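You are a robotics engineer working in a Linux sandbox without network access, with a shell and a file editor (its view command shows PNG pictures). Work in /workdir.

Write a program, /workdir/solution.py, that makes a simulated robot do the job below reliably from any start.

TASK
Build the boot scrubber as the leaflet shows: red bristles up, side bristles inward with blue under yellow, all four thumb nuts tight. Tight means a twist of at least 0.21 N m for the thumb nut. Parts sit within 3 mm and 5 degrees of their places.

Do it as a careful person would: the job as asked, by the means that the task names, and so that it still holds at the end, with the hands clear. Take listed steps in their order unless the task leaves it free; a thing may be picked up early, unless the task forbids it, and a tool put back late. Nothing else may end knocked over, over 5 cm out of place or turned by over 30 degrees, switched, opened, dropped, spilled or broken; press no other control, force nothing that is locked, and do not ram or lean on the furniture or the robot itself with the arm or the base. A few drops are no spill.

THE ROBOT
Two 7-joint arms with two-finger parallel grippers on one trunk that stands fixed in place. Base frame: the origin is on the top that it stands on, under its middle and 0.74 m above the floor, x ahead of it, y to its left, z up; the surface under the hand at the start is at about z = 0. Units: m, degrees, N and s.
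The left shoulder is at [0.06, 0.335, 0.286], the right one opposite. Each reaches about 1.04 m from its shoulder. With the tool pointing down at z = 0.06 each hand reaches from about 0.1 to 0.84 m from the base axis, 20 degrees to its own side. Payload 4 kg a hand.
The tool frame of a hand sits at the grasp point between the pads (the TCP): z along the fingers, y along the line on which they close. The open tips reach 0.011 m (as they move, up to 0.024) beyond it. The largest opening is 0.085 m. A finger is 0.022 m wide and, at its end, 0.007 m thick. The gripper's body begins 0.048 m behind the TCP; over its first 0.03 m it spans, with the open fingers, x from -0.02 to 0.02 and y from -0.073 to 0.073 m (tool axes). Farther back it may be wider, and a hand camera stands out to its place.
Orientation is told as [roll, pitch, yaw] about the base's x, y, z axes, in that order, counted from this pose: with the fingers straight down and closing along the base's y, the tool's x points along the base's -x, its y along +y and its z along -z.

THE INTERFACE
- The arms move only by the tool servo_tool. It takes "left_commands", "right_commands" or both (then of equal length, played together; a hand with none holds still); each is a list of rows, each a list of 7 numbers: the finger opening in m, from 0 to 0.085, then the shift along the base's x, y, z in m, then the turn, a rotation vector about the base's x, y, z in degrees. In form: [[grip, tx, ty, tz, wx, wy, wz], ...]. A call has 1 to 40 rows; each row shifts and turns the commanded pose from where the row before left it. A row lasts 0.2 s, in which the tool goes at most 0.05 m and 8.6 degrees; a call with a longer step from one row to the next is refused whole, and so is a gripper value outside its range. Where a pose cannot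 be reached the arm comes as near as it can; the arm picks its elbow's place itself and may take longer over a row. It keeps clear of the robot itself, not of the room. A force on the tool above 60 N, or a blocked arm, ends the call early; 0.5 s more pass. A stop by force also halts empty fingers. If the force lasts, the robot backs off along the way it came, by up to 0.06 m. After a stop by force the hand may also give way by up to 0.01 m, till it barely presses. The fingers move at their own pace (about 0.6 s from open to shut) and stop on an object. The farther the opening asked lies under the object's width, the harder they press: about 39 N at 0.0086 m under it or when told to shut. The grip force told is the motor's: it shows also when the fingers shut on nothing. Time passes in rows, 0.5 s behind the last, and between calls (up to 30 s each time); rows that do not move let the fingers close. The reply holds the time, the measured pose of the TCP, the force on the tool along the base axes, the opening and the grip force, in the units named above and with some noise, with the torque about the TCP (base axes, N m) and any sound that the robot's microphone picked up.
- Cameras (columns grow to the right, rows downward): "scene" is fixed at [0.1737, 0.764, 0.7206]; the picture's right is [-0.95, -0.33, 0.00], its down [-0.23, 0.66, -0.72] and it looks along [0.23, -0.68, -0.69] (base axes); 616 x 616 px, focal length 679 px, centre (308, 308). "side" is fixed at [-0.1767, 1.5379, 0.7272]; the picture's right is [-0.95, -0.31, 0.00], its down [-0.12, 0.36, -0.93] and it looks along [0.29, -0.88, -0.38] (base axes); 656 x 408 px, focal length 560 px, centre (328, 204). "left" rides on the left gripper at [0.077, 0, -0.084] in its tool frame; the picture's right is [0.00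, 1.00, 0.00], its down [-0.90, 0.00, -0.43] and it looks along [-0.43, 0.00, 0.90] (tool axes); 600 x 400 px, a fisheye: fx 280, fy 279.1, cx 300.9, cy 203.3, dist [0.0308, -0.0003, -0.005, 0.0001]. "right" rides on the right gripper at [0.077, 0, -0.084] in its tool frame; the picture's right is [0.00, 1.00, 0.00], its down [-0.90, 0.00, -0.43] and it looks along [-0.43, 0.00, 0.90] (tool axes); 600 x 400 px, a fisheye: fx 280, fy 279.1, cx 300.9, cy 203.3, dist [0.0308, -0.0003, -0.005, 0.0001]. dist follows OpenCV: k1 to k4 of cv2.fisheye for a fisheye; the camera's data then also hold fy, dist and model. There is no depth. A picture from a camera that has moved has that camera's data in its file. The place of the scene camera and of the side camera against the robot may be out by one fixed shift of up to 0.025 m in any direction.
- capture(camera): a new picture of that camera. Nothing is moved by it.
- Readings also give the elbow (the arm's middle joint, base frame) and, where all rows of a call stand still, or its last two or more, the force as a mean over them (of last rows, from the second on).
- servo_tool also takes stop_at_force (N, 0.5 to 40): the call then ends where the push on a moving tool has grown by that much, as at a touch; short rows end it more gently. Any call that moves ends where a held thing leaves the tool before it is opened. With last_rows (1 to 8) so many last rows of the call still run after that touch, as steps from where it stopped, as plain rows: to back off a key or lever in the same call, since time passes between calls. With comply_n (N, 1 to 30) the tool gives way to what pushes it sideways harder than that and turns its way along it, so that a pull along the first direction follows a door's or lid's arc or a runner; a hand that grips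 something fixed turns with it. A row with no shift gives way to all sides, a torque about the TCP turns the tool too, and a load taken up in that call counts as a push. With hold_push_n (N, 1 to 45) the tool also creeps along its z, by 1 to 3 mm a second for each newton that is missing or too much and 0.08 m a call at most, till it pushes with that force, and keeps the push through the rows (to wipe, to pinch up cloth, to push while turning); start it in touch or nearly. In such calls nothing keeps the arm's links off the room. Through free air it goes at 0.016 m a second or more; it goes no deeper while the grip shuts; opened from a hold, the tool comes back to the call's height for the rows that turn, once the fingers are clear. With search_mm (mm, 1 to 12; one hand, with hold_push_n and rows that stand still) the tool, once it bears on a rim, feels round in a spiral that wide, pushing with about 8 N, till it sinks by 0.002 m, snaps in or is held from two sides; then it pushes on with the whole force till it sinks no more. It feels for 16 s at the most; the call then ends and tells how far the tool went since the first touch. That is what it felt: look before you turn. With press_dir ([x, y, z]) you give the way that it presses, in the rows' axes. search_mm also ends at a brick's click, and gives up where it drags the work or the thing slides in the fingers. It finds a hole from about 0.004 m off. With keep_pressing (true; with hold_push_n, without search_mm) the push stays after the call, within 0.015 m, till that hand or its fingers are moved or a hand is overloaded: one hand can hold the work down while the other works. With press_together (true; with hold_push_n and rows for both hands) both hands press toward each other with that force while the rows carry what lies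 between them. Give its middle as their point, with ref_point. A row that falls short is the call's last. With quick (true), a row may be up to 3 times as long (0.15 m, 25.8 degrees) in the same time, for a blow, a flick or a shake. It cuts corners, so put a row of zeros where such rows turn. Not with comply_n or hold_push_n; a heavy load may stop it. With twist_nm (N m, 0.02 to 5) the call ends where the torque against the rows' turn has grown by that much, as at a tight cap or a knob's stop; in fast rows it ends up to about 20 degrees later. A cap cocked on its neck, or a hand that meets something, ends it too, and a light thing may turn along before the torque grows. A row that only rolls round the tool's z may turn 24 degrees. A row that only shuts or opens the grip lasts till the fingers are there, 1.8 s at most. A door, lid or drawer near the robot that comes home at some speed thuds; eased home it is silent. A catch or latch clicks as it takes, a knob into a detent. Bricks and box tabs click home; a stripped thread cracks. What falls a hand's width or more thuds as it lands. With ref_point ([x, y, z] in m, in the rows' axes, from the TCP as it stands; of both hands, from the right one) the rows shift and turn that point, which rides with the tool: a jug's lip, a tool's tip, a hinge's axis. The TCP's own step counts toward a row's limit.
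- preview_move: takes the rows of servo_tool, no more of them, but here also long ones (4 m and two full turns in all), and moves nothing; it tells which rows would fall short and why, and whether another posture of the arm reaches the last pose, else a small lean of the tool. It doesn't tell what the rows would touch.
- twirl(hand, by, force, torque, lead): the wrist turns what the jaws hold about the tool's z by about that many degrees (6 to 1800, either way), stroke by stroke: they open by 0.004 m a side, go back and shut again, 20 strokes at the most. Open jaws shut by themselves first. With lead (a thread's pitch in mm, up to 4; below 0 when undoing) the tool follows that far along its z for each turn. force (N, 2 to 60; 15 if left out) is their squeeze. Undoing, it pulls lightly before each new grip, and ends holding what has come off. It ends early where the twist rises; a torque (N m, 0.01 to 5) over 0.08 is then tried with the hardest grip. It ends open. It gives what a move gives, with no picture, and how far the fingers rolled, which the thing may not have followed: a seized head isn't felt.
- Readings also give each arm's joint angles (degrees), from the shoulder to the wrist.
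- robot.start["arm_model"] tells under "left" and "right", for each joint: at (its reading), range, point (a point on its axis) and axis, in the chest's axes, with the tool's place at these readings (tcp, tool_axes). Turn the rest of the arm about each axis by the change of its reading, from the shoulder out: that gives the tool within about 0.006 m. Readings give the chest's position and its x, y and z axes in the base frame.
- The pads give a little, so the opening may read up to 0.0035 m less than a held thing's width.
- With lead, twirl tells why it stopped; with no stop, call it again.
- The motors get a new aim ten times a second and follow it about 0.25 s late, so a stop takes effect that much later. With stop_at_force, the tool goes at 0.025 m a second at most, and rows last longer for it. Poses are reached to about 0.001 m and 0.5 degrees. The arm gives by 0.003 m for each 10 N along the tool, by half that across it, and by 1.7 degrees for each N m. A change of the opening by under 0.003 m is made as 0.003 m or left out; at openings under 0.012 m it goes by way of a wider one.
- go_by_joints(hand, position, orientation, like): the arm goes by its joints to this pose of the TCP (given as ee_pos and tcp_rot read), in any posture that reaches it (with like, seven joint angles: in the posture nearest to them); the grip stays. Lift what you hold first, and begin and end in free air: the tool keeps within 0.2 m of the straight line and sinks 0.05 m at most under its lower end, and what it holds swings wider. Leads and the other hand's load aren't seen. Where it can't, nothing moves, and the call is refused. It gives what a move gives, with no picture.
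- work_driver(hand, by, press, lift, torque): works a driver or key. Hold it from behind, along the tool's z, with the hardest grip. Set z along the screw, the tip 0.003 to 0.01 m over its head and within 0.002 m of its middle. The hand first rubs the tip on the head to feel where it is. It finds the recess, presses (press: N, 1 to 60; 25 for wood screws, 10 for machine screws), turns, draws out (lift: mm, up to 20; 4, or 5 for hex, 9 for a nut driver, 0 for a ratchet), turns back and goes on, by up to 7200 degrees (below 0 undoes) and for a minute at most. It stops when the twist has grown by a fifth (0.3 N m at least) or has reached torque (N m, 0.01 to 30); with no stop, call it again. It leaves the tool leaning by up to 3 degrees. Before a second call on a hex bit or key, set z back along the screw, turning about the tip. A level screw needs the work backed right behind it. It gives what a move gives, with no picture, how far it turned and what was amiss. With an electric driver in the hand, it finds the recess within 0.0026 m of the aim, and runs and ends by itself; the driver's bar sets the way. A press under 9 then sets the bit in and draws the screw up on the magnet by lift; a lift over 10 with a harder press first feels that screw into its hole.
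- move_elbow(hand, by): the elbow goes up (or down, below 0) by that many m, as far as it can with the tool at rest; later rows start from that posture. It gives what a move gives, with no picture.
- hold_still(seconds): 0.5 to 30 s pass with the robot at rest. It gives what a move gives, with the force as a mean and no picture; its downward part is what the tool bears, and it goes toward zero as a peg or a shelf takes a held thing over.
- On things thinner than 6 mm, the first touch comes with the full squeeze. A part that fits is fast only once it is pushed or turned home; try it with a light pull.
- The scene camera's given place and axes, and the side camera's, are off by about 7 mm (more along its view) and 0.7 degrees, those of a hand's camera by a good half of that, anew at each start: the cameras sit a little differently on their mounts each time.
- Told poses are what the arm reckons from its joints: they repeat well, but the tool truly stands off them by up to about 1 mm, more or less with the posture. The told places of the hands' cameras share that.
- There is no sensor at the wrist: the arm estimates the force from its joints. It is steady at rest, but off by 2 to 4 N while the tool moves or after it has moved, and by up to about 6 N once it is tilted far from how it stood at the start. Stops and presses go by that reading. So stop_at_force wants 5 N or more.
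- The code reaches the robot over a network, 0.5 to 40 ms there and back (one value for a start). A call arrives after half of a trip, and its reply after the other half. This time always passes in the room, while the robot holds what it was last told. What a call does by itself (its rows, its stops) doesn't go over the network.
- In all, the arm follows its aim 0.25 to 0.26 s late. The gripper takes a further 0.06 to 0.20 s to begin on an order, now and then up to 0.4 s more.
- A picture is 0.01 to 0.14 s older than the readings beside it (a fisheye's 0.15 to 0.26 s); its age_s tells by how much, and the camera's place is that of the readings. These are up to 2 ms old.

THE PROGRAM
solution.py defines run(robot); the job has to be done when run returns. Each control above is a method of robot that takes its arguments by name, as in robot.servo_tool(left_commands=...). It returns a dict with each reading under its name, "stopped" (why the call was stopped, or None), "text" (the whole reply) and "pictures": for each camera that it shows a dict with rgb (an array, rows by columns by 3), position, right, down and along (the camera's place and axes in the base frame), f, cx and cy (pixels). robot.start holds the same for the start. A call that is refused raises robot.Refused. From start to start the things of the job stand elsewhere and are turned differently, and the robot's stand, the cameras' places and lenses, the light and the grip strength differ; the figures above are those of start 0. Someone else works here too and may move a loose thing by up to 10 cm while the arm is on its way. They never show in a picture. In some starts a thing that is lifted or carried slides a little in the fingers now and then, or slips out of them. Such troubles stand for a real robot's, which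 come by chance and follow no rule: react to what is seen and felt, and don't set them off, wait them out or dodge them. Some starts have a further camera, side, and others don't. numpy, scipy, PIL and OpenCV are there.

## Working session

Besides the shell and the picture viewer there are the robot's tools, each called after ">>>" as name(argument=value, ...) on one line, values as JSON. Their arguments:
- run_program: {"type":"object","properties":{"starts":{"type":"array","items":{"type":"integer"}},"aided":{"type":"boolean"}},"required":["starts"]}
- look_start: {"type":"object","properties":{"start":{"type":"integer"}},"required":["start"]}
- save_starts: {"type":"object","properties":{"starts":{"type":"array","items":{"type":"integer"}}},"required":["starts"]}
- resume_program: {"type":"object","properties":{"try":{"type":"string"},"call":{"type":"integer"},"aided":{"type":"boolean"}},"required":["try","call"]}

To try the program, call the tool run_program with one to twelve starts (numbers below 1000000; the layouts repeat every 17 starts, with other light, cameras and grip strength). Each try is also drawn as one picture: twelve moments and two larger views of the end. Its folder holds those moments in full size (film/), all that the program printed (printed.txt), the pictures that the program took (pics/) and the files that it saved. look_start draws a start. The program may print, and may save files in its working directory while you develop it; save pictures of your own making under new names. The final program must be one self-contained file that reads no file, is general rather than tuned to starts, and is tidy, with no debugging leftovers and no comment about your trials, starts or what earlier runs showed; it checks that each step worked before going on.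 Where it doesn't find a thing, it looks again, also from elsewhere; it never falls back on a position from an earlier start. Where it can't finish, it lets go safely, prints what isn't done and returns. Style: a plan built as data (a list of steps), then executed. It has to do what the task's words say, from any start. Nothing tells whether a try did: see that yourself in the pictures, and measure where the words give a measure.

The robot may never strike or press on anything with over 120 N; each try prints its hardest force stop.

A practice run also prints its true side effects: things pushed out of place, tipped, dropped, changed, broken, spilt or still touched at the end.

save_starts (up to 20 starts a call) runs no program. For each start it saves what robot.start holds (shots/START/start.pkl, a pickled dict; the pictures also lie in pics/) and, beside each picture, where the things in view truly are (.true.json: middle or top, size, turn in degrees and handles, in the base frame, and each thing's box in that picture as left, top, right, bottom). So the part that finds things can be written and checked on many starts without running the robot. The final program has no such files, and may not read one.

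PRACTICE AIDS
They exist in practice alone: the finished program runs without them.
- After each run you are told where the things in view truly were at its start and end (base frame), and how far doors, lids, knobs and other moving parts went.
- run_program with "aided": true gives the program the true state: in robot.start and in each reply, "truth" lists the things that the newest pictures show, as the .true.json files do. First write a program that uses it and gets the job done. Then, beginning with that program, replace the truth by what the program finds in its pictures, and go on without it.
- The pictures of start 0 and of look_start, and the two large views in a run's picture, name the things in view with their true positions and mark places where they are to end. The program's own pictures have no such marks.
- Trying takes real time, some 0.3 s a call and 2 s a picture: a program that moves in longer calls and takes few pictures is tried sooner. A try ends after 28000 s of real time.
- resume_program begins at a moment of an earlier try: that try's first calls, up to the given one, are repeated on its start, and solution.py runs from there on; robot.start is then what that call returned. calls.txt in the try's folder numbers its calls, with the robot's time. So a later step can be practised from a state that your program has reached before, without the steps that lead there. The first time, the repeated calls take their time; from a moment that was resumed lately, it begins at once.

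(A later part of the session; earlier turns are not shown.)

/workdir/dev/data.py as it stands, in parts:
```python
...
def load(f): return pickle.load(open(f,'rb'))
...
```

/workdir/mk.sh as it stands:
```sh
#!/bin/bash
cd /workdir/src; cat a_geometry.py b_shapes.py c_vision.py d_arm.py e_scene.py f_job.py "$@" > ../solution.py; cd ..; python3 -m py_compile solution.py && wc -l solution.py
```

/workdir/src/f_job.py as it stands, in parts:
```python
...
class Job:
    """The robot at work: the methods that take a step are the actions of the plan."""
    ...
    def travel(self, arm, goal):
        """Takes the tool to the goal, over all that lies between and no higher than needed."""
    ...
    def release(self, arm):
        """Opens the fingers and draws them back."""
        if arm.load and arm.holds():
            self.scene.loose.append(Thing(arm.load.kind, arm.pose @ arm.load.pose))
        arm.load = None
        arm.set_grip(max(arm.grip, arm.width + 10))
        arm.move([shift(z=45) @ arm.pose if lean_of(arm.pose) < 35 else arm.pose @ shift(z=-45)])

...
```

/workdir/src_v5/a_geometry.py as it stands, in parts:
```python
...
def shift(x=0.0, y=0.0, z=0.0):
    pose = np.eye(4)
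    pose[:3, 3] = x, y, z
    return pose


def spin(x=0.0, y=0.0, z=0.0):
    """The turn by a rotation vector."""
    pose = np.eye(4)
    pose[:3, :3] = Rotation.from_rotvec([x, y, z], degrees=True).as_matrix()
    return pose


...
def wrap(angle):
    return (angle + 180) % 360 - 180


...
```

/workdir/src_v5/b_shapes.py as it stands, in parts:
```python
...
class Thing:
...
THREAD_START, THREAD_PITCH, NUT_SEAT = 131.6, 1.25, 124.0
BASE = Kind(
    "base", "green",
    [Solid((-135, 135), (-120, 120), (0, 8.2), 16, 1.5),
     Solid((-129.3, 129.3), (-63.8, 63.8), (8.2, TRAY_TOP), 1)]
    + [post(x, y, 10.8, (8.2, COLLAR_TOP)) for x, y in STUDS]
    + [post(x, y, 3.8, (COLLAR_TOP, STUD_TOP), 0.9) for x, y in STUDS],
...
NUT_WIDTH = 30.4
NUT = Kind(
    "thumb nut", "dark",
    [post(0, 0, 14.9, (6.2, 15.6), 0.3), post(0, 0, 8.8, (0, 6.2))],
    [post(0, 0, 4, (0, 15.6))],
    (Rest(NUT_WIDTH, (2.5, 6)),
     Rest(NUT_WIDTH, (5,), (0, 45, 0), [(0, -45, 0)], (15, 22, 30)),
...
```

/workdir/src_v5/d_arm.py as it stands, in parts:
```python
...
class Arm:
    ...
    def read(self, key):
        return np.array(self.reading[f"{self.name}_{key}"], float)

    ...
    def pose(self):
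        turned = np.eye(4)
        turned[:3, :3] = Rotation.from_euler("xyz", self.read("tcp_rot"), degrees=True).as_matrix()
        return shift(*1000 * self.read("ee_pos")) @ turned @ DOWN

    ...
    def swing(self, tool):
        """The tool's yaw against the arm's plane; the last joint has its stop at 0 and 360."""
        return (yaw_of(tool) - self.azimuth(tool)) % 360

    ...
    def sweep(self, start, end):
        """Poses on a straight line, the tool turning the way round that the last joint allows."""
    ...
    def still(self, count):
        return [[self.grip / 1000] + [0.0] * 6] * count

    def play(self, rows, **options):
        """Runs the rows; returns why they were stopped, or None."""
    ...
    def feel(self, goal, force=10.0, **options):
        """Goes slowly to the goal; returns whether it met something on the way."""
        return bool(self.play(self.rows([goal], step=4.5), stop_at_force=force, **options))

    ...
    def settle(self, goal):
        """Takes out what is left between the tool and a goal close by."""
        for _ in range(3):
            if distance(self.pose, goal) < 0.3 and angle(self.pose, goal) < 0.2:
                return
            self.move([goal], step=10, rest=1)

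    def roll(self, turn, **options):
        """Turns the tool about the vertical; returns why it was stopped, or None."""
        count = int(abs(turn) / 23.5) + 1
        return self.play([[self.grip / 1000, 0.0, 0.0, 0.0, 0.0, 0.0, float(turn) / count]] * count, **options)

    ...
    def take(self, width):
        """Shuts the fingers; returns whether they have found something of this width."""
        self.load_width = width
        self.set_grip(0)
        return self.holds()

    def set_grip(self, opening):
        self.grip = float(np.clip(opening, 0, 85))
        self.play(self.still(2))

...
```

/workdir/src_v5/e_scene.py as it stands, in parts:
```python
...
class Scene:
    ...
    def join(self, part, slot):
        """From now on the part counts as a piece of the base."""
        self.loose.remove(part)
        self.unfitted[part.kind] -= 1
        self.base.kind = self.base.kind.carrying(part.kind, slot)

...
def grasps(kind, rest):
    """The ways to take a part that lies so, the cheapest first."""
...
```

```bash
cd /workdir && cat runs/008_start0/printed.txt runs/008_start0/log.txt 2>/dev/null | cut -c1-215 | tail -44
```

```text
a 13 134.0 0.1581 [0.1, 0.0, 39.2] -160.7 0.656 F [-1.1, -2.4, -4.5] Tz 0.07 0.03 [(0.139, 144.0), (0.071, -90.0)]  
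back 24 140.4 0.1577 [-0.3, -0.1, -40.5] 26.1 0.5901 F [-1.2, -1.7, 2.2] Tz -0.09 0.0307 [(0.139, 144.0), (0.071, -90.0)]  
turn 51 145.1 0.1571 [0.0, -0.2, 39.4] -143.1 0.592 F [-1.6, -4.4, 0.0] Tz 0.03 0.0307 [(0.138, -135.0), (0.071, -90.0)]  
back 60 150.7 0.1571 [-0.2, -0.3, -40.4] 28.8 0.6041 F [0.5, -1.7, 0.2] Tz 0.05 0.0307 [(0.138, -135.0), (0.071, -90.0)]  
turn 80 154.7 0.1564 [0.0, -0.3, 39.4] -143.9 0.5969 F [-1.5, 1.2, -0.8] Tz 0.09 0.0307 [(0.137, -56.0), (0.071, -90.0)]  
back 88 160.1 0.1562 [0.0, -0.1, -40.3] 22.2 0.5691 F [-1.3, -1.3, -0.9] Tz 0.07 0.03 [(0.137, -56.0), (0.071, -90.0)]  
turn 110 164.1 0.1554 [0.1, -0.4, 39.3] -143.3 0.594 F [-3.5, -3.1, 0.4] Tz -0.07 0.03 [(0.136, 24.0), (0.071, -90.0)]  
back 120 170.0 0.1558 [-0.3, -0.2, -40.4] 22.7 0.571 F [-1.7, -2.0, 1.2] Tz 0.01 0.0307 [(0.136, 24.0), (0.071, -90.0)]  
turn 142 174.1 0.1547 [0.1, -0.1, 39.5] -143.0 0.5928 F [-2.5, 0.5, 0.0] Tz -0.11 0.0307 [(0.135, 104.0), (0.071, -90.0)]  
back 151 179.5 0.1541 [-0.3, 0.0, -40.4] 28.0 0.5992 F [-1.9, -2.3, 0.1] Tz -0.01 0.0307 [(0.135, 104.0), (0.071, -90.0)]  
turn 172 183.6 0.1535 [0.1, -0.1, 39.5] -143.7 0.596 F [-3.4, 2.6, 2.0] Tz 0.12 0.0307 [(0.134, -176.0), (0.071, -90.0)]  
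back 184 189.1 0.1534 [-0.3, -0.3, -40.4] 26.1 0.5921 F [-0.9, -2.9, 0.5] Tz -0.07 0.03 [(0.134, -176.0), (0.071, -90.0)]  
turn 206 193.2 0.1526 [0.1, -0.2, 39.4] -143.4 0.595 F [-2.4, 0.2, 0.4] Tz 0.02 0.03 [(0.133, -96.0), (0.071, -90.0)]  
back 216 198.8 0.1522 [-0.1, -0.2, -40.3] 26.5 0.5929 F [-0.1, -0.1, 1.2] Tz 0.08 0.0307 [(0.133, -96.0), (0.071, -90.0)]  
turn 236 202.8 0.1512 [0.1, -0.4, 39.7] -142.5 0.5931 F [-1.4, 0.9, -0.9] Tz -0.12 0.0307 [(0.132, -15.0), (0.071, -90.0)]  
back 245 208.2 0.1517 [-0.1, 0.1, -40.3] 24.4 0.581 F [-2.0, -2.1, 1.1] Tz 0.09 0.0307 [(0.132, -15.0), (0.071, -90.0)]  
turn 253 210.1 0.1511 [-0.2, -0.2, -135.1] -21.9 0.6882 F [-0.4, -0.9, 0.5] Tz -0.35 0.0307 [(0.132, -101.0), (0.071, -90.0)] stopped in row 5 ( 
hold 255 211.1 0.1511 [-0.2, -0.2, -134.8] -21.7 0.6882 F [0.6, -0.5, -0.1] Tz -0.43 0.0307 [(0.132, -101.0), (0.071, -90.0)]  
open 258 212.8 0.1514 [0.0, -0.1, -74.6] 10.3 0.6549 F [-0.6, -2.0, -1.4] Tz -0.02 0.0395 [(0.132, -101.0), (0.071, -90.0)]  
close 260 214.1 0.1514 [-0.2, -0.2, -74.5] 10.5 0.6548 F [-2.6, -1.3, -0.1] Tz -0.02 0.0307 [(0.132, -101.0), (0.071, -90.0)]  
step 264 215.2 0.1513 [-0.3, -0.2, -75.4] 9.9 0.6548 F [-3.0, -1.8, 0.4] Tz 0.11 0.0307 [(0.132, -101.0), (0.071, -90.0)]  
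step 268 216.5 0.1513 [-0.4, -0.2, -76.2] 9.4 0.6561 F [-2.3, -0.8, 0.1] Tz 0.05 0.0307 [(0.132, -101.0), (0.071, -90.0)]  
step 271 217.7 0.1513 [-0.6, -0.2, -77.6] 8.6 0.6561 F [-3.3, -1.5, -0.6] Tz -0.11 0.0307 [(0.132, -102.0), (0.071, -90.0)]  
step 274 218.8 0.1513 [-0.5, -0.2, -78.4] 7.9 0.657 F [-4.6, -0.9, 0.4] Tz 0.11 0.0307 [(0.132, -102.0), (0.071, -90.0)]  
step 277 219.9 0.1513 [-0.4, -0.2, -79.6] 7.0 0.6581 F [-4.4, -1.8, 1.6] Tz 0.14 0.0307 [(0.132, -102.0), (0.071, -90.0)]  
step 280 221.0 0.1513 [-0.5, -0.3, -80.5] 6.3 0.658 F [-3.2, -3.0, 0.7] Tz 0.01 0.0305 [(0.132, -102.0), (0.071, -90.0)]  
step 283 222.2 0.1513 [-0.4, -0.4, -83.6] 3.8 0.6591 F [-3.7, -0.5, -0.6] Tz 0.08 0.0305 [(0.132, -102.0), (0.071, -90.0)]  
step 287 223.3 0.1512 [-0.2, -0.3, -86.4] 1.6 0.6611 F [-4.1, -1.4, 0.5] Tz 0.29 0.03 [(0.132, -102.0), (0.071, -90.0)]  
step 291 224.4 0.1512 [-0.3, -0.4, -89.1] -0.4 0.6622 F [-2.7, -1.8, 0.6] Tz 0.33 0.03 [(0.132, -104.0), (0.071, -90.0)]  
step 294 225.5 0.1512 [-0.4, -0.4, -92.2] -2.6 0.6629 F [-3.3, -0.5, 0.7] Tz 0.06 0.03 [(0.132, -106.0), (0.071, -90.0)]  
step 298 226.6 0.1511 [-0.2, -0.2, -95.4] -5.1 0.665 F [-0.9, 0.3, -0.2] Tz 0.45 0.03 [(0.132, -109.0), (0.071, -90.0)]  
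step 302 227.8 0.1511 [-0.2, -0.1, -98.2] -7.3 0.6659 F [-0.3, -0.2, 0.7] Tz 0.48 0.03 [(0.132, -111.0), (0.071, -90.0)]  
step 306 228.9 0.1511 [-0.2, -0.1, -101.1] -9.5 0.668 F [0.0, -0.5, -0.4] Tz 0.12 0.03 [(0.132, -113.0), (0.071, -90.0)]  
step 310 230.0 0.151 [-0.2, 0.0, -103.9] -11.6 0.669 F [0.8, -0.8, -0.8] Tz 0.43 0.0305 [(0.132, -115.0), (0.071, -90.0)]  
step 314 231.1 0.1511 [-0.2, 0.0, -107.0] -14.1 0.6699 F [1.3, -0.1, -0.4] Tz 0.04 0.0305 [(0.132, -118.0), (0.071, -90.0)]  
step 318 232.3 0.151 [0.0, -0.2, -110.2] -16.8 0.6711 F [-0.6, 0.2, 0.7] Tz 0.37 0.0307 [(0.132, -118.0), (0.071, -90.0)]  
step 321 233.4 0.151 [-0.1, -0.2, -113.2] -19.1 0.672 F [-0.1, -0.3, 0.8] Tz 0.4 0.0307 [(0.132, -118.0), (0.071, -90.0)]  
step 325 234.5 0.1509 [-0.1, -0.1, -116.4] -21.5 0.6731 F [0.6, -0.6, 1.8] Tz 0.41 0.0307 [(0.132, -118.0), (0.071, -90.0)]  
step 330 235.6 0.1509 [-0.1, -0.1, -119.4] -23.8 0.673 F [0.8, -0.4, -0.3] Tz -0.03 0.0307 [(0.132, -118.0), (0.071, -90.0)]  
step 334 236.8 0.1508 [-0.2, -0.1, -122.3] -26.1 0.674 F [0.2, -0.6, -0.2] Tz 0.3 0.0307 [(0.132, -119.0), (0.071, -90.0)]  
step 338 237.9 0.1509 [-0.2, -0.1, -125.4] -28.5 0.6749 F [1.0, -1.4, 0.4] Tz 0.14 0.0307 [(0.132, -119.0), (0.071, -90.0)]  
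step 344 239.0 0.1508 [-0.2, -0.1, -128.8] -31.3 0.676 F [0.8, -0.5, -0.6] Tz -0.16 0.0305 [(0.132, -119.0), (0.071, -90.0)]  
open 346 240.3 0.1508 [-0.2, -0.1, -128.9] -31.3 0.676 F [0.1, -0.3, -0.4] Tz -0.03 0.0405 [(0.132, -119.0), (0.071, -90.0)]  
```

```bash
cd /workdir && cat > src/x_tight.py <<'EOF'


def run(robot):
    job = Job(robot); scene = job.scene
    scene.base = Thing(BASE, shift(300, 41) @ spin(z=-4))
    def nut_yaw(arm):
        T = [t for t in robot.capture(camera=arm.name).get('truth', []) if 'nut' in t['name']]
        return min(T, key=lambda t: np.linalg.norm(np.array(t['centre']) * 1000 - arm.pose[:3, 3]))['yaw'] if T else None
    for x, y in [(234, 139), (378, 129), (222, -47), (365, -57)]:
        nut = shift(x, y, NUT_SEAT)
        tool = nut @ grasps(NUT, NUT.rests[0])[0].held
        arm = job.arms[y > 41]
        tool = tool @ spin(z=arm.swing(tool) - 180 - 20)
        arm.grip = NUT_WIDTH + 12
        job.travel(arm, shift(z=25) @ tool)
        arm.feel(tool); arm.settle(tool)
        n0 = nut_yaw(arm)
        arm.take(NUT_WIDTH)
        arm.play([[0.0, 0, 0, 0, 0, 0, 6.0]] * 20)
        arm.set_grip(NUT_WIDTH + 12)
        arm.roll(-120)
        rows = [f"undone {wrap(nut_yaw(arm) - n0):+.0f};"]
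        for torque, force in ((0.04, 4), (0.1, 15), (0.15, 15), (0.21, 15), (0.21, 15), (0.27, 15), (0.34, 15), (0.42, 15)):
            arm.reading = robot.twirl(hand=arm.name, by=180, torque=torque, force=force, lead=THREAD_PITCH)
            arm.grip = arm.width
            rows.append(f"{torque}:{wrap(nut_yaw(arm) - n0):+.0f}({arm.reading.get('fingers rolled')},{'T' if 'torque asked' in (arm.reading['stopped'] or '') else '-'})")
            arm.settle(tool)
        print('nut', x, y, ' '.join(rows))
        job.release(arm)
EOF
./mk.sh x_tight.py
```

```text
1636 solution.py
```

>>> resume_program(try="023_start131", call=902, aided=true)

```text
start 131: the program crashed; ended at 1635 s after 96 calls; force stops 0; side effects: none; picture: runs/027_start131/film.png
truly, at the start (base frame, m): boot scrubber base middle [0.3, 0.041, 0.071], turned -94.0 degrees; red bottom brush middle [0.438, 0.254, 0.02], turned -91.0 degrees; red bottom brush middle [0.434, -0.157, 0.02], turned -88.0 degrees; red bottom brush middle [0.497, 0.25, 0.02], turned -90.0 degrees; mud bar middle [0.495, -0.158, 0.022], turned -101.0 degrees; blue side brush middle [0.271, 0.22, 0.016], turned -92.0 degrees; yellow side brush middle [0.293, 0.33, 0.016], turned -110.0 degrees; clamp rail middle [0.362, 0.431, 0.006], turned -94.0 degrees; blue side brush middle [0.264, -0.135, 0.016], turned 88.0 degrees; yellow side brush middle [0.29, -0.232, 0.016], turned 97.0 degrees; clamp rail middle [0.306, -0.342, 0.006], turned -89.0 degrees; thumb nut middle [0.437, 0.368, 0.008], turned -83.0 degrees; thumb nut middle [0.592, 0.323, 0.008], turned -109.0 degrees; thumb nut middle [0.422, -0.271, 0.008], turned -90.0 degrees; thumb nut middle [0.514, -0.284, 0.008], turned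 -98.0 degrees; leaflet middle [0.619, 0.045, 0.14], turned -90.0 degrees
truly, at the end (base frame, m): boot scrubber base middle [0.3, 0.041, 0.071], turned -94.0 degrees; red bottom brush middle [0.253, 0.044, 0.031], turned -94.0 degrees; red bottom brush middle [0.393, 0.035, 0.031], turned 86.0 degrees; red bottom brush middle [0.322, 0.04, 0.031], turned -94.0 degrees; mud bar middle [0.192, 0.048, 0.033], turned -94.0 degrees; blue side brush middle [0.305, 0.123, 0.064], turned -94.0 degrees; yellow side brush middle [0.305, 0.124, 0.096], turned -94.0 degrees; clamp rail middle [0.306, 0.134, 0.118], turned -94.0 degrees; blue side brush middle [0.294, -0.04, 0.064], turned 86.0 degrees; yellow side brush middle [0.295, -0.041, 0.096], turned 86.0 degrees; clamp rail middle [0.293, -0.051, 0.118], turned -94.0 degrees; thumb nut middle [0.234, 0.139, 0.132], turned -162.0 degrees; thumb nut middle [0.378, 0.129, 0.132], turned 124.0 degrees; thumb nut middle [0.222, -0.047, 0.132], turned -66.0 degrees; thumb nut middle [0.365, -0.057, 0.132], turned -96.0 degrees; leaflet middle [0.619, 0.045, 0.14], turned -90.0 degrees
nut 234 139 undone +120; 0.04:+44(69.0,T) 0.1:+38(2.0,T) 0.15:+24(2.0,T) 0.21:+27(2.0,T) 0.21:+21(2.0,T) 0.27:+22(8.0,T) 0.34:+12(17.0,T) 0.42:+3(21.0,T)
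Traceback (most recent call last):
  File "solution.py", line 1634, in run
    arm.settle(tool)
    ~~~~~~~~~~^^^^^^
  File "solution.py", line 883, in settle
    self.move([goal], step=10, rest=1)
    ~~~~~~~~~^^^^^^^^^^^^^^^^^^^^^^^^^
  File "solution.py", line 868, in move
    raise Trouble(f"the {self.name} arm didn't get to its goal ({stopped or 'fell short'})")
<run_path>.Trouble: the left arm didn't get to its goal (fell short)
```

```bash
cd /workdir && ./mk.sh && cmp solution.py runs/023_start127/solution.py && echo "solution.py restored = version run in 023"
```

```text
1607 solution.py
solution.py restored = version run in 023
```

```bash
cd /workdir && python3 - <<'EOF'
p='src/x_tight.py'
s=open(p).read()
s=s.replace("[(234, 139), (378, 129), (222, -47), (365, -57)]","[(222, -47), (365, -57), (378, 129)]")
s=s.replace("            arm.settle(tool)\n        print","            arm.play(arm.rows(arm.sweep(arm.pose, tool)) + arm.still(1))\n        print")
open(p,'w').write(s)
EOF
./mk.sh x_tight.py
```

```text
1636 solution.py
```

>>> resume_program(try="023_start131", call=902, aided=true)

```text
start 131: the program ran to its end; ended at 1779 s after 118 calls; force stops 0; side effects: none; picture: runs/028_start131/film.png
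truly, at the start (base frame, m): boot scrubber base middle [0.3, 0.041, 0.071], turned -94.0 degrees; red bottom brush middle [0.438, 0.254, 0.02], turned -91.0 degrees; red bottom brush middle [0.434, -0.157, 0.02], turned -88.0 degrees; red bottom brush middle [0.497, 0.25, 0.02], turned -90.0 degrees; mud bar middle [0.495, -0.158, 0.022], turned -101.0 degrees; blue side brush middle [0.271, 0.22, 0.016], turned -92.0 degrees; yellow side brush middle [0.293, 0.33, 0.016], turned -110.0 degrees; clamp rail middle [0.362, 0.431, 0.006], turned -94.0 degrees; blue side brush middle [0.264, -0.135, 0.016], turned 88.0 degrees; yellow side brush middle [0.29, -0.232, 0.016], turned 97.0 degrees; clamp rail middle [0.306, -0.342, 0.006], turned -89.0 degrees; thumb nut middle [0.437, 0.368, 0.008], turned -83.0 degrees; thumb nut middle [0.592, 0.323, 0.008], turned -109.0 degrees; thumb nut middle [0.422, -0.271, 0.008], turned -90.0 degrees; thumb nut middle [0.514, -0.284, 0.008], turned -98.0 degrees; leaflet middle [0.619, 0.045, 0.14], turned -90.0 degrees
truly, at the end (base frame, m): boot scrubber base middle [0.3, 0.041, 0.071], turned -94.0 degrees; red bottom brush middle [0.253, 0.044, 0.031], turned -94.0 degrees; red bottom brush middle [0.393, 0.035, 0.031], turned 86.0 degrees; red bottom brush middle [0.322, 0.04, 0.031], turned -94.0 degrees; mud bar middle [0.192, 0.048, 0.033], turned -94.0 degrees; blue side brush middle [0.305, 0.123, 0.064], turned -94.0 degrees; yellow side brush middle [0.305, 0.123, 0.096], turned -94.0 degrees; clamp rail middle [0.307, 0.134, 0.118], turned -94.0 degrees; blue side brush middle [0.295, -0.04, 0.064], turned 86.0 degrees; yellow side brush middle [0.295, -0.041, 0.096], turned 86.0 degrees; clamp rail middle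 [0.293, -0.051, 0.118], turned -94.0 degrees; thumb nut middle [0.234, 0.139, 0.132], turned -164.0 degrees; thumb nut middle [0.378, 0.129, 0.132], turned 122.0 degrees; thumb nut middle [0.222, -0.047, 0.132], turned -71.0 degrees; thumb nut middle [0.365, -0.057, 0.132], turned -101.0 degrees; leaflet middle [0.619, 0.045, 0.14], turned -90.0 degrees
nut 222 -47 undone +100; 0.04:+36(60.0,T) 0.1:+33(2.0,T) 0.15:+22(2.0,T) 0.21:+7(1.0,T) 0.21:+10(2.0,T) 0.27:+7(1.0,T) 0.34:-1(2.0,T) 0.42:-5(180.0,-)
nut 365 -57 undone +113; 0.04:+38(71.0,T) 0.1:+32(2.0,T) 0.15:+21(2.0,T) 0.21:+18(2.0,T) 0.21:+14(2.0,T) 0.27:+2(11.0,T) 0.34:-4(180.0,-) 0.42:-5(180.0,-)
nut 378 129 undone +1; 0.04:+1(0.0,T) 0.1:+1(0.0,T) 0.15:+0(0.0,T) 0.21:+0(0.0,T) 0.21:+0(1.0,T) 0.27:+0(0.0,T) 0.34:+0(1.0,T) 0.42:-1(180.0,-)
```

```bash
cd /workdir && ./mk.sh && cmp solution.py runs/023_start127/solution.py && echo "solution.py restored = version run in 023"
```

```text
1607 solution.py
solution.py restored = version run in 023
```

```bash
cd /workdir && python3 - <<'EOF'
import glob, pickle, re, os
rows=[]
for r in sorted(glob.glob('runs/01[0-6]_start*')+glob.glob('runs/021_start*')):
    if not os.path.exists(r+'/log.txt'): continue
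    log=open(r+'/log.txt').read()
    tw=re.findall(r'twirl (\S+) (\S+) (.*)',log)
    if not tw: continue
    g={'left':0,'right':0}
    for f in sorted(glob.glob(r+'/v*.pkl'))[10:70]:
        try: d=pickle.load(open(f,'rb'))['reading']
        except Exception: continue
        for h in g: g[h]=max(g[h], d.get(h+'_grip_force',0))
    rows.append((max(g.values()), r[5:], len(tw), sum('torque asked' not in t[2] for t in tw), sum(float(t[0])>60 for t in tw), log.count("doesn't run down")))
rows.sort()
print('grip N, try, twirls, not tight, long, not run down')
for x in rows[:10]+rows[-3:]: print(x)
print(len(rows),'tries; twirls',sum(x[2] for x in rows),'not tight',sum(x[3] for x in rows),'long',sum(x[4] for x in rows),'not run down',sum(x[5] for x in rows))
EOF
```

```text
grip N, try, twirls, not tight, long, not run down
(23.0, '021_start116', 8, 0, 0, 0)
(25.4, '021_start102', 9, 1, 1, 0)
(25.5, '021_start104', 8, 0, 0, 0)
(29.2, '021_start106', 8, 0, 0, 0)
(29.4, '013_start25', 1, 0, 0, 3)
(33.0, '021_start107', 8, 0, 0, 0)
(33.1, '021_start105', 8, 0, 0, 0)
(33.2, '013_start27', 8, 0, 0, 0)
(34.2, '013_start23', 8, 0, 0, 0)
(35.3, '021_start103', 8, 0, 0, 0)
(39.6, '021_start109', 8, 0, 0, 0)
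(41.2, '013_start22', 8, 0, 0, 0)
(42.9, '021_start117', 8, 0, 0, 0)
20 tries; twirls 154 not tight 1 long 1 not run down 3
```

View /workdir/runs/023_start129/film.png

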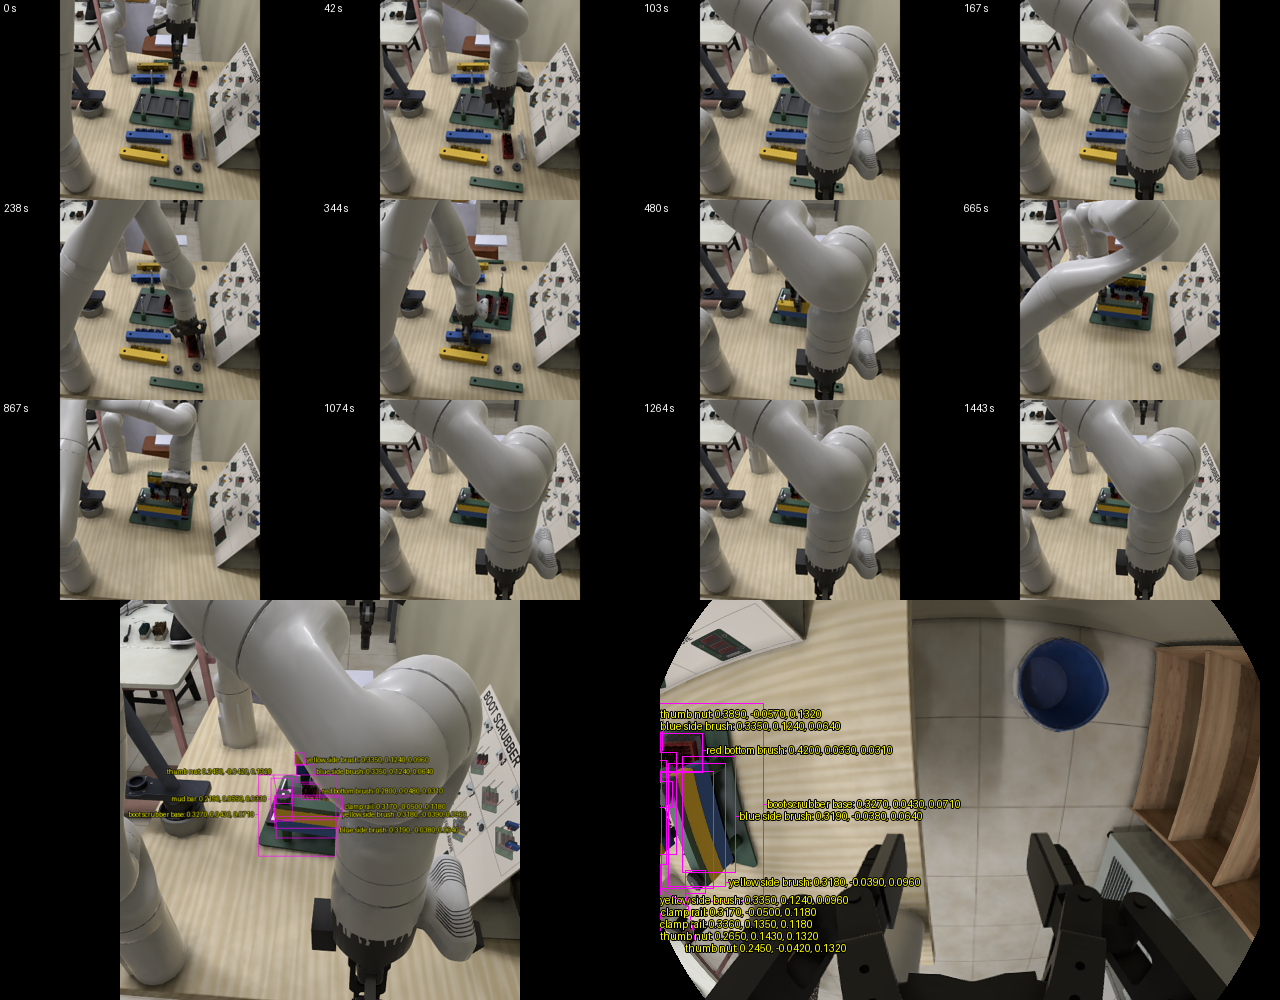

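```bash
cd /workdir && python3 - <<'EOF'
import glob, cv2, numpy as np
ims=[]
for r in sorted(glob.glob('runs/023_start*')):
    f=sorted(glob.glob(r+'/pics/*.png'))[-1]
    im=cv2.resize(cv2.imread(f),(450,300)); cv2.putText(im,r[-3:],(6,24),0,0.8,(0,255,255),2); ims.append(im)
cv2.imwrite('dev/last_views.png',np.vstack([np.hstack(ims[i:i+3]) for i in range(0,12,3)]))
EOF
```

```text
(no output)
```

View /workdir/dev/last_views.png

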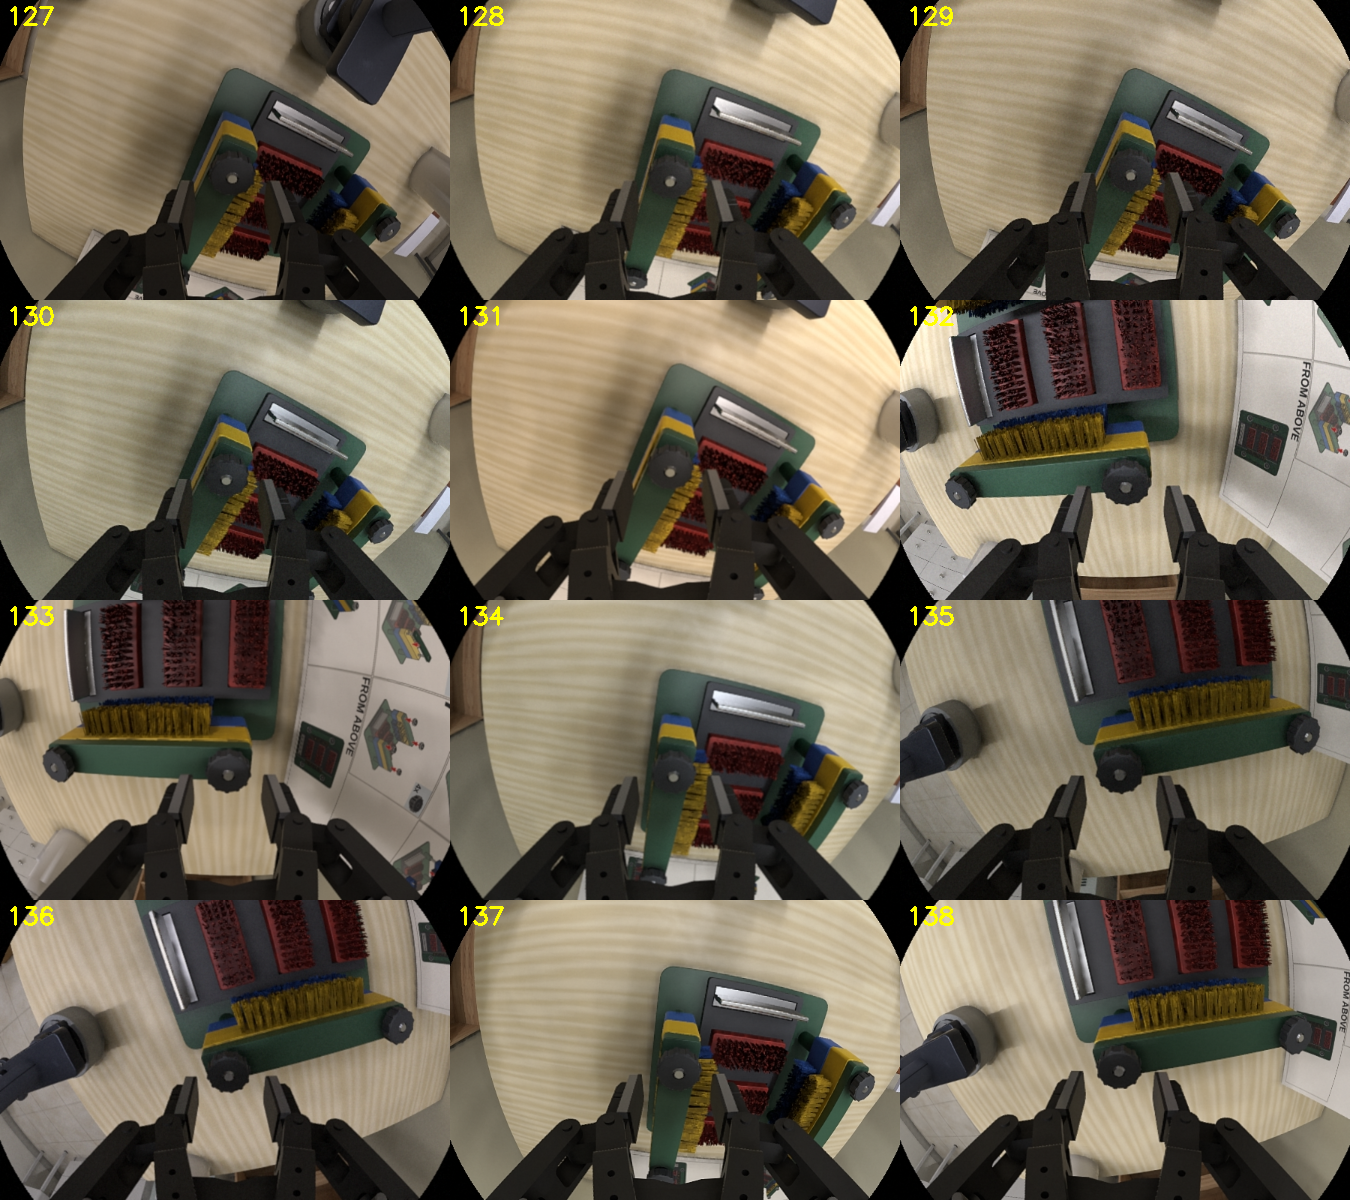

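```bash
cd /workdir && grep -n -A60 "STEP screw on thumb nut 2" runs/013_start25/log.txt | cut -c1-220 | head -70; diff <(sed -n '/def run_down/,/def twist_tight/p' runs/013_start25/solution.py) <(sed -n '/def run_down/,/def twist_tight/p' solution.py)
```

```text
157:[1566 42 t769.1] STEP screw on thumb nut 2
158-[1566 43 t769.1]   move right [ 459. -288.    0.] yaw 0 grasp [ 0.  0. 26.] lean 0/0 op 54 goal [315. -50. 132.] eff 0.1 0.1 room 20.0 11.1
159-[1572 43 t774.6]     refit thumb nut v77 m 0.90 sup 1/1 d 0.6 err [ 0.1  0.1 -0.1] tilt 0
160-[1577 43 t779.0]     refit thumb nut v78 m 0.82 sup 1/1 d 0.1 err [ 0.   0.1 -0.1] tilt 0
161-[1588 43 t786.3]     MOVE from [ 458.6 -287.5   51.6] y-180 [  3.1  34.9  -3.8 114.6   4.2  30.5  -9.7] to [314.7 -49.9 187.7] y-136 l0 got [ 407.4 -204.3  112.6] y-164 [ 12.7  24.9  -9.1 117.    6.   38.3 -10.2] [ 2
162-screw on thumb nut 2: the right arm didn't get to its goal (stopped in row 5 (right hand): the held thing left the tool; the commanded pose is now the measured one)
163-[1612 44 t802.0]   recognise thumb nut  v79-81 ['[ 493. -230.   -0.] y0 l0 m0.68']
164-[1612 44 t802.0]   move right [ 493. -230.   -0.] yaw 0 grasp [ 3.  0. 27.] lean 8/8 op 54 goal [315. -50. 132.] eff 1.3 0.8 room 9.4 11.0
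165-[1620 44 t807.1]     refit thumb nut v82 m 0.65 sup 1/1 d 1.8 err [ 0.9  1.3 -0.6] tilt 180
166-[1627 44 t811.5]     refit thumb nut v83 m 0.74 sup 1/1 d 2.4 err [ 0.2 -0.9 -0.6] tilt 180
167-[1642 45 t821.2]     inhand v84 m 0.65 [ 0.  -0.1  0. ] [0.2 0.  0.5] err [-1.1 -0.6 -2.2] tilt 180
168-[1650 45 t825.0]     inhand v85 m 0.55 [-0. -0. -0.] [ 0.2  0.1 -0.1] err [-1.  -1.5 -0.9] tilt 180
169-[1659 45 t829.1]     feel hit [ 1.1  0.6 12.1] F [-2.6 -0.7  2.7] w 30.7  
170-[1686 45 t834.9]     search [ -2.   -2.3 -16.9] F [-0.1  1.2  4. ] {'stopped': 'stopped in row 2 (right hand): it sank and bears again, or is held from two sides; the commanded pose is now the measured one', 'the rig
171-[1696 45 t842.1]     elbow right
172-screw on thumb nut 2: the thumb nut doesn't run down
173-[1892 45 t910.8]     elbow right
174-[1911 46 t926.6]     refit thumb nut v89 m 0.43 sup 1/3 d 3.6 err [-0.3  1.3 -1.7] tilt 180
175-[1913 47 t926.6]   recognise thumb nut  v87-89 []
176-[1918 52 t926.6]   recognise thumb nut T v87-89 []
177-[1918 52 t926.6]   move left [438. 334.   0.] yaw -0 grasp [ 0.  0. 26.] lean 0/0 op 54 goal [315. -50. 132.] eff 0.0 0.0 room 20.0 11.1
178-[1932 52 t941.0]     refit thumb nut v90 m 0.74 sup 1/1 d 0.5 err [ 0.2 -0.5 -0.2] tilt 0
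179-[1938 53 t945.4]     refit thumb nut v91 m 0.70 sup 1/1 d 0.2 err [ 0.2 -0.7 -0.2] tilt 0
180-[1958 53 t955.9]     inhand v92 m 0.87 [0.  0.4 0. ] [ 0.1  0.  -0.4] err [-0.3  0.5 -1.1] tilt 0
181-[1966 53 t959.6]     inhand v93 m 0.66 [-0.   0.4  0. ] [ 0.   0.1 -0.4] err [-1.   0.6 -1.1] tilt 0
182-[1976 53 t963.9]     feel hit [ 0.  -0.3 11.5] F [-0.5 -0.3  1.6] w 29.5  
183-[2035 53 t972.4]     search [-2.7  2.   0.1] F [1.9 0.1 0.2] {'stopped': 'stopped in row 2 (left hand): it sank and bears again, or is held from two sides; the commanded pose is now the measured one', 'the left tool 
184-[2041 53 t973.9]     inhand v94 m 0.74 [-0.   0.4 -0. ] [ 0.   0.1 -0.5] err [-0.5  0.6 -1.3] tilt 1
185-[2049 53 t977.5]     inhand v95 m 0.71 [-0.   0.5 -0. ] [ 0.   0.1 -0.6] err [-0.9 -0.  -1.1] tilt 0
186-[2055 53 t980.4]     OFFSET 3.0 dir 110
187-[2063 53 t982.8]     feel hit [ 0.7 -1.  11.3] F [0.2 0.  0. ] w 29.5  
188-[2137 53 t990.3]     search [ 0.8 -3.4  0.2] F [-0.6 -0.3 -0.1] {'stopped': 'stopped in row 2 (left hand): it sank and bears again, or is held from two sides; the commanded pose is now the measured one', 'the left to
189-[2143 53 t991.7]     inhand v96 m 0.71 [0.  0.2 0. ] [-0.7  0.1  0.2] err [-0.5  0.4 -1.3] tilt 1
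190-[2149 53 t994.6]     OFFSET 3.0 dir 218
191-[2160 53 t998.8]     feel hit [ 0.3 -0.2 12.5] F [0.5 0.7 1.5] w 29.5  
192-[2217 53 t1007.9]     search [-1.5  2.1 -1. ] F [ 1.5  0.4 -0.7] {'stopped': 'stopped in row 2 (left hand): it sank and bears again, or is held from two sides; the commanded pose is now the measured one', 'the left t
193-[2227 54 t1014.6]     elbow left
194-[2228 54 t1015.7]     elbow left
195-screw on thumb nut 2: the thumb nut doesn't run down
196-[2890 54 t1184.9]     elbow left
197-[2892 54 t1187.4]     elbow left
198-[2913 54 t1200.7]     elbow left
199-[2915 54 t1201.7]     elbow left
200-[2920 57 t1203.6]   recognise thumb nut  v98-100 []
201-[2928 65 t1203.6]   recognise thumb nut T v98-100 []
202-[2928 65 t1203.6]   move left [316. -49. 140.] yaw 121 grasp [ 3.  0. 27.] lean 8/8 op 54 goal [315. -50. 132.] eff 0.9 0.8 room 20.0 11.1
203-[2948 65 t1218.2]     refit thumb nut v101 m 0.71 sup 1/1 d 0.3 err [-0.4 -0.5 -0.3] tilt 0
204-[2955 65 t1222.6]     refit thumb nut v102 m 0.86 sup 1/1 d 0.6 err [-0.4  0.1 -0.3] tilt 0
205-[2972 65 t1230.5]     inhand v103 m 0.75 [-0.   0.2 -0. ] [-0.1 -0.1 -0.8] err [-0.4 -0.  -0.2] tilt 1
206-[2983 65 t1234.3]     inhand v104 m 0.80 [-0. -0. -0.] [-0.2  0.  -0.8] err [ 0.1 -0.5 -0.8] tilt 1
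207-[2996 65 t1238.6]     feel hit [ 0.  -0.1 11.3] F [-0.2  0.2  0.4] w 30.5  
208-[3075 65 t1247.8]     search [-3.5  2.   0.2] F [ 1.4  0.2 -1.7] {'stopped': 'stopped in row 2 (left hand): it sank and bears again, or is held from two sides; the commanded pose is now the measured one', 'the left t
209-[3082 65 t1249.2]     inhand v105 m 0.78 [-0.   0.1 -0. ] [-0.3 -0.  -0.7] err [-0.6  0.  -0.3] tilt 2
210-[3093 66 t1252.8]     inhand v106 m 0.75 [-0. -0. -0.] [-0.3 -0.1 -0.9] err [ 0.4 -0.1 -0.7] tilt 1
211-[3100 66 t1255.7]     OFFSET 2.0 dir 44
212-[3114 66 t1259.9]     feel hit [ 0.  -0.3 11.1] F [0.9 0.4 0.9] w 30.5  
213-[3181 66 t1268.0]     search [-3.2 -2.   0.4] F [ 1.2  1.3 -1.2] {'stopped': 'stopped in row 2 (left hand): it sank and bears again, or is held from two sides; the commanded pose is now the measured one', 'the left t
214-[3187 66 t1269.4]     inhand v107 m 0.80 [-0.   0.1 -0. ] [-1.1  0.1  0.4] err [-0.7  0.7 -2. ] tilt 0
215-[3195 66 t1273.0]     inhand v108 m 0.72 [ 0. -0.  0.] [-0.1  0.  -0.9] err [-0.4  0.4 -0.3] tilt 1
216-[3200 66 t1275.8]     OFFSET 2.0 dir 303
217-[3210 66 t1280.0]     feel hit [ 0.3 -0.3 11.9] F [0.6 0.7 0.2] w 30.0  
6,7c6
<             arm.set_grip(0)
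<             if not arm.holds(NUT):
---
>             if not arm.take(NUT_WIDTH):
10c9
<             arm.set_grip(NUT.width + 10)
---
>             arm.set_grip(NUT_WIDTH + 10)
```

```bash
cd /workdir && cmp solution.py runs/023_start138/solution.py && python3 -m py_compile solution.py && echo final-ok
```

```text
final-ok
```

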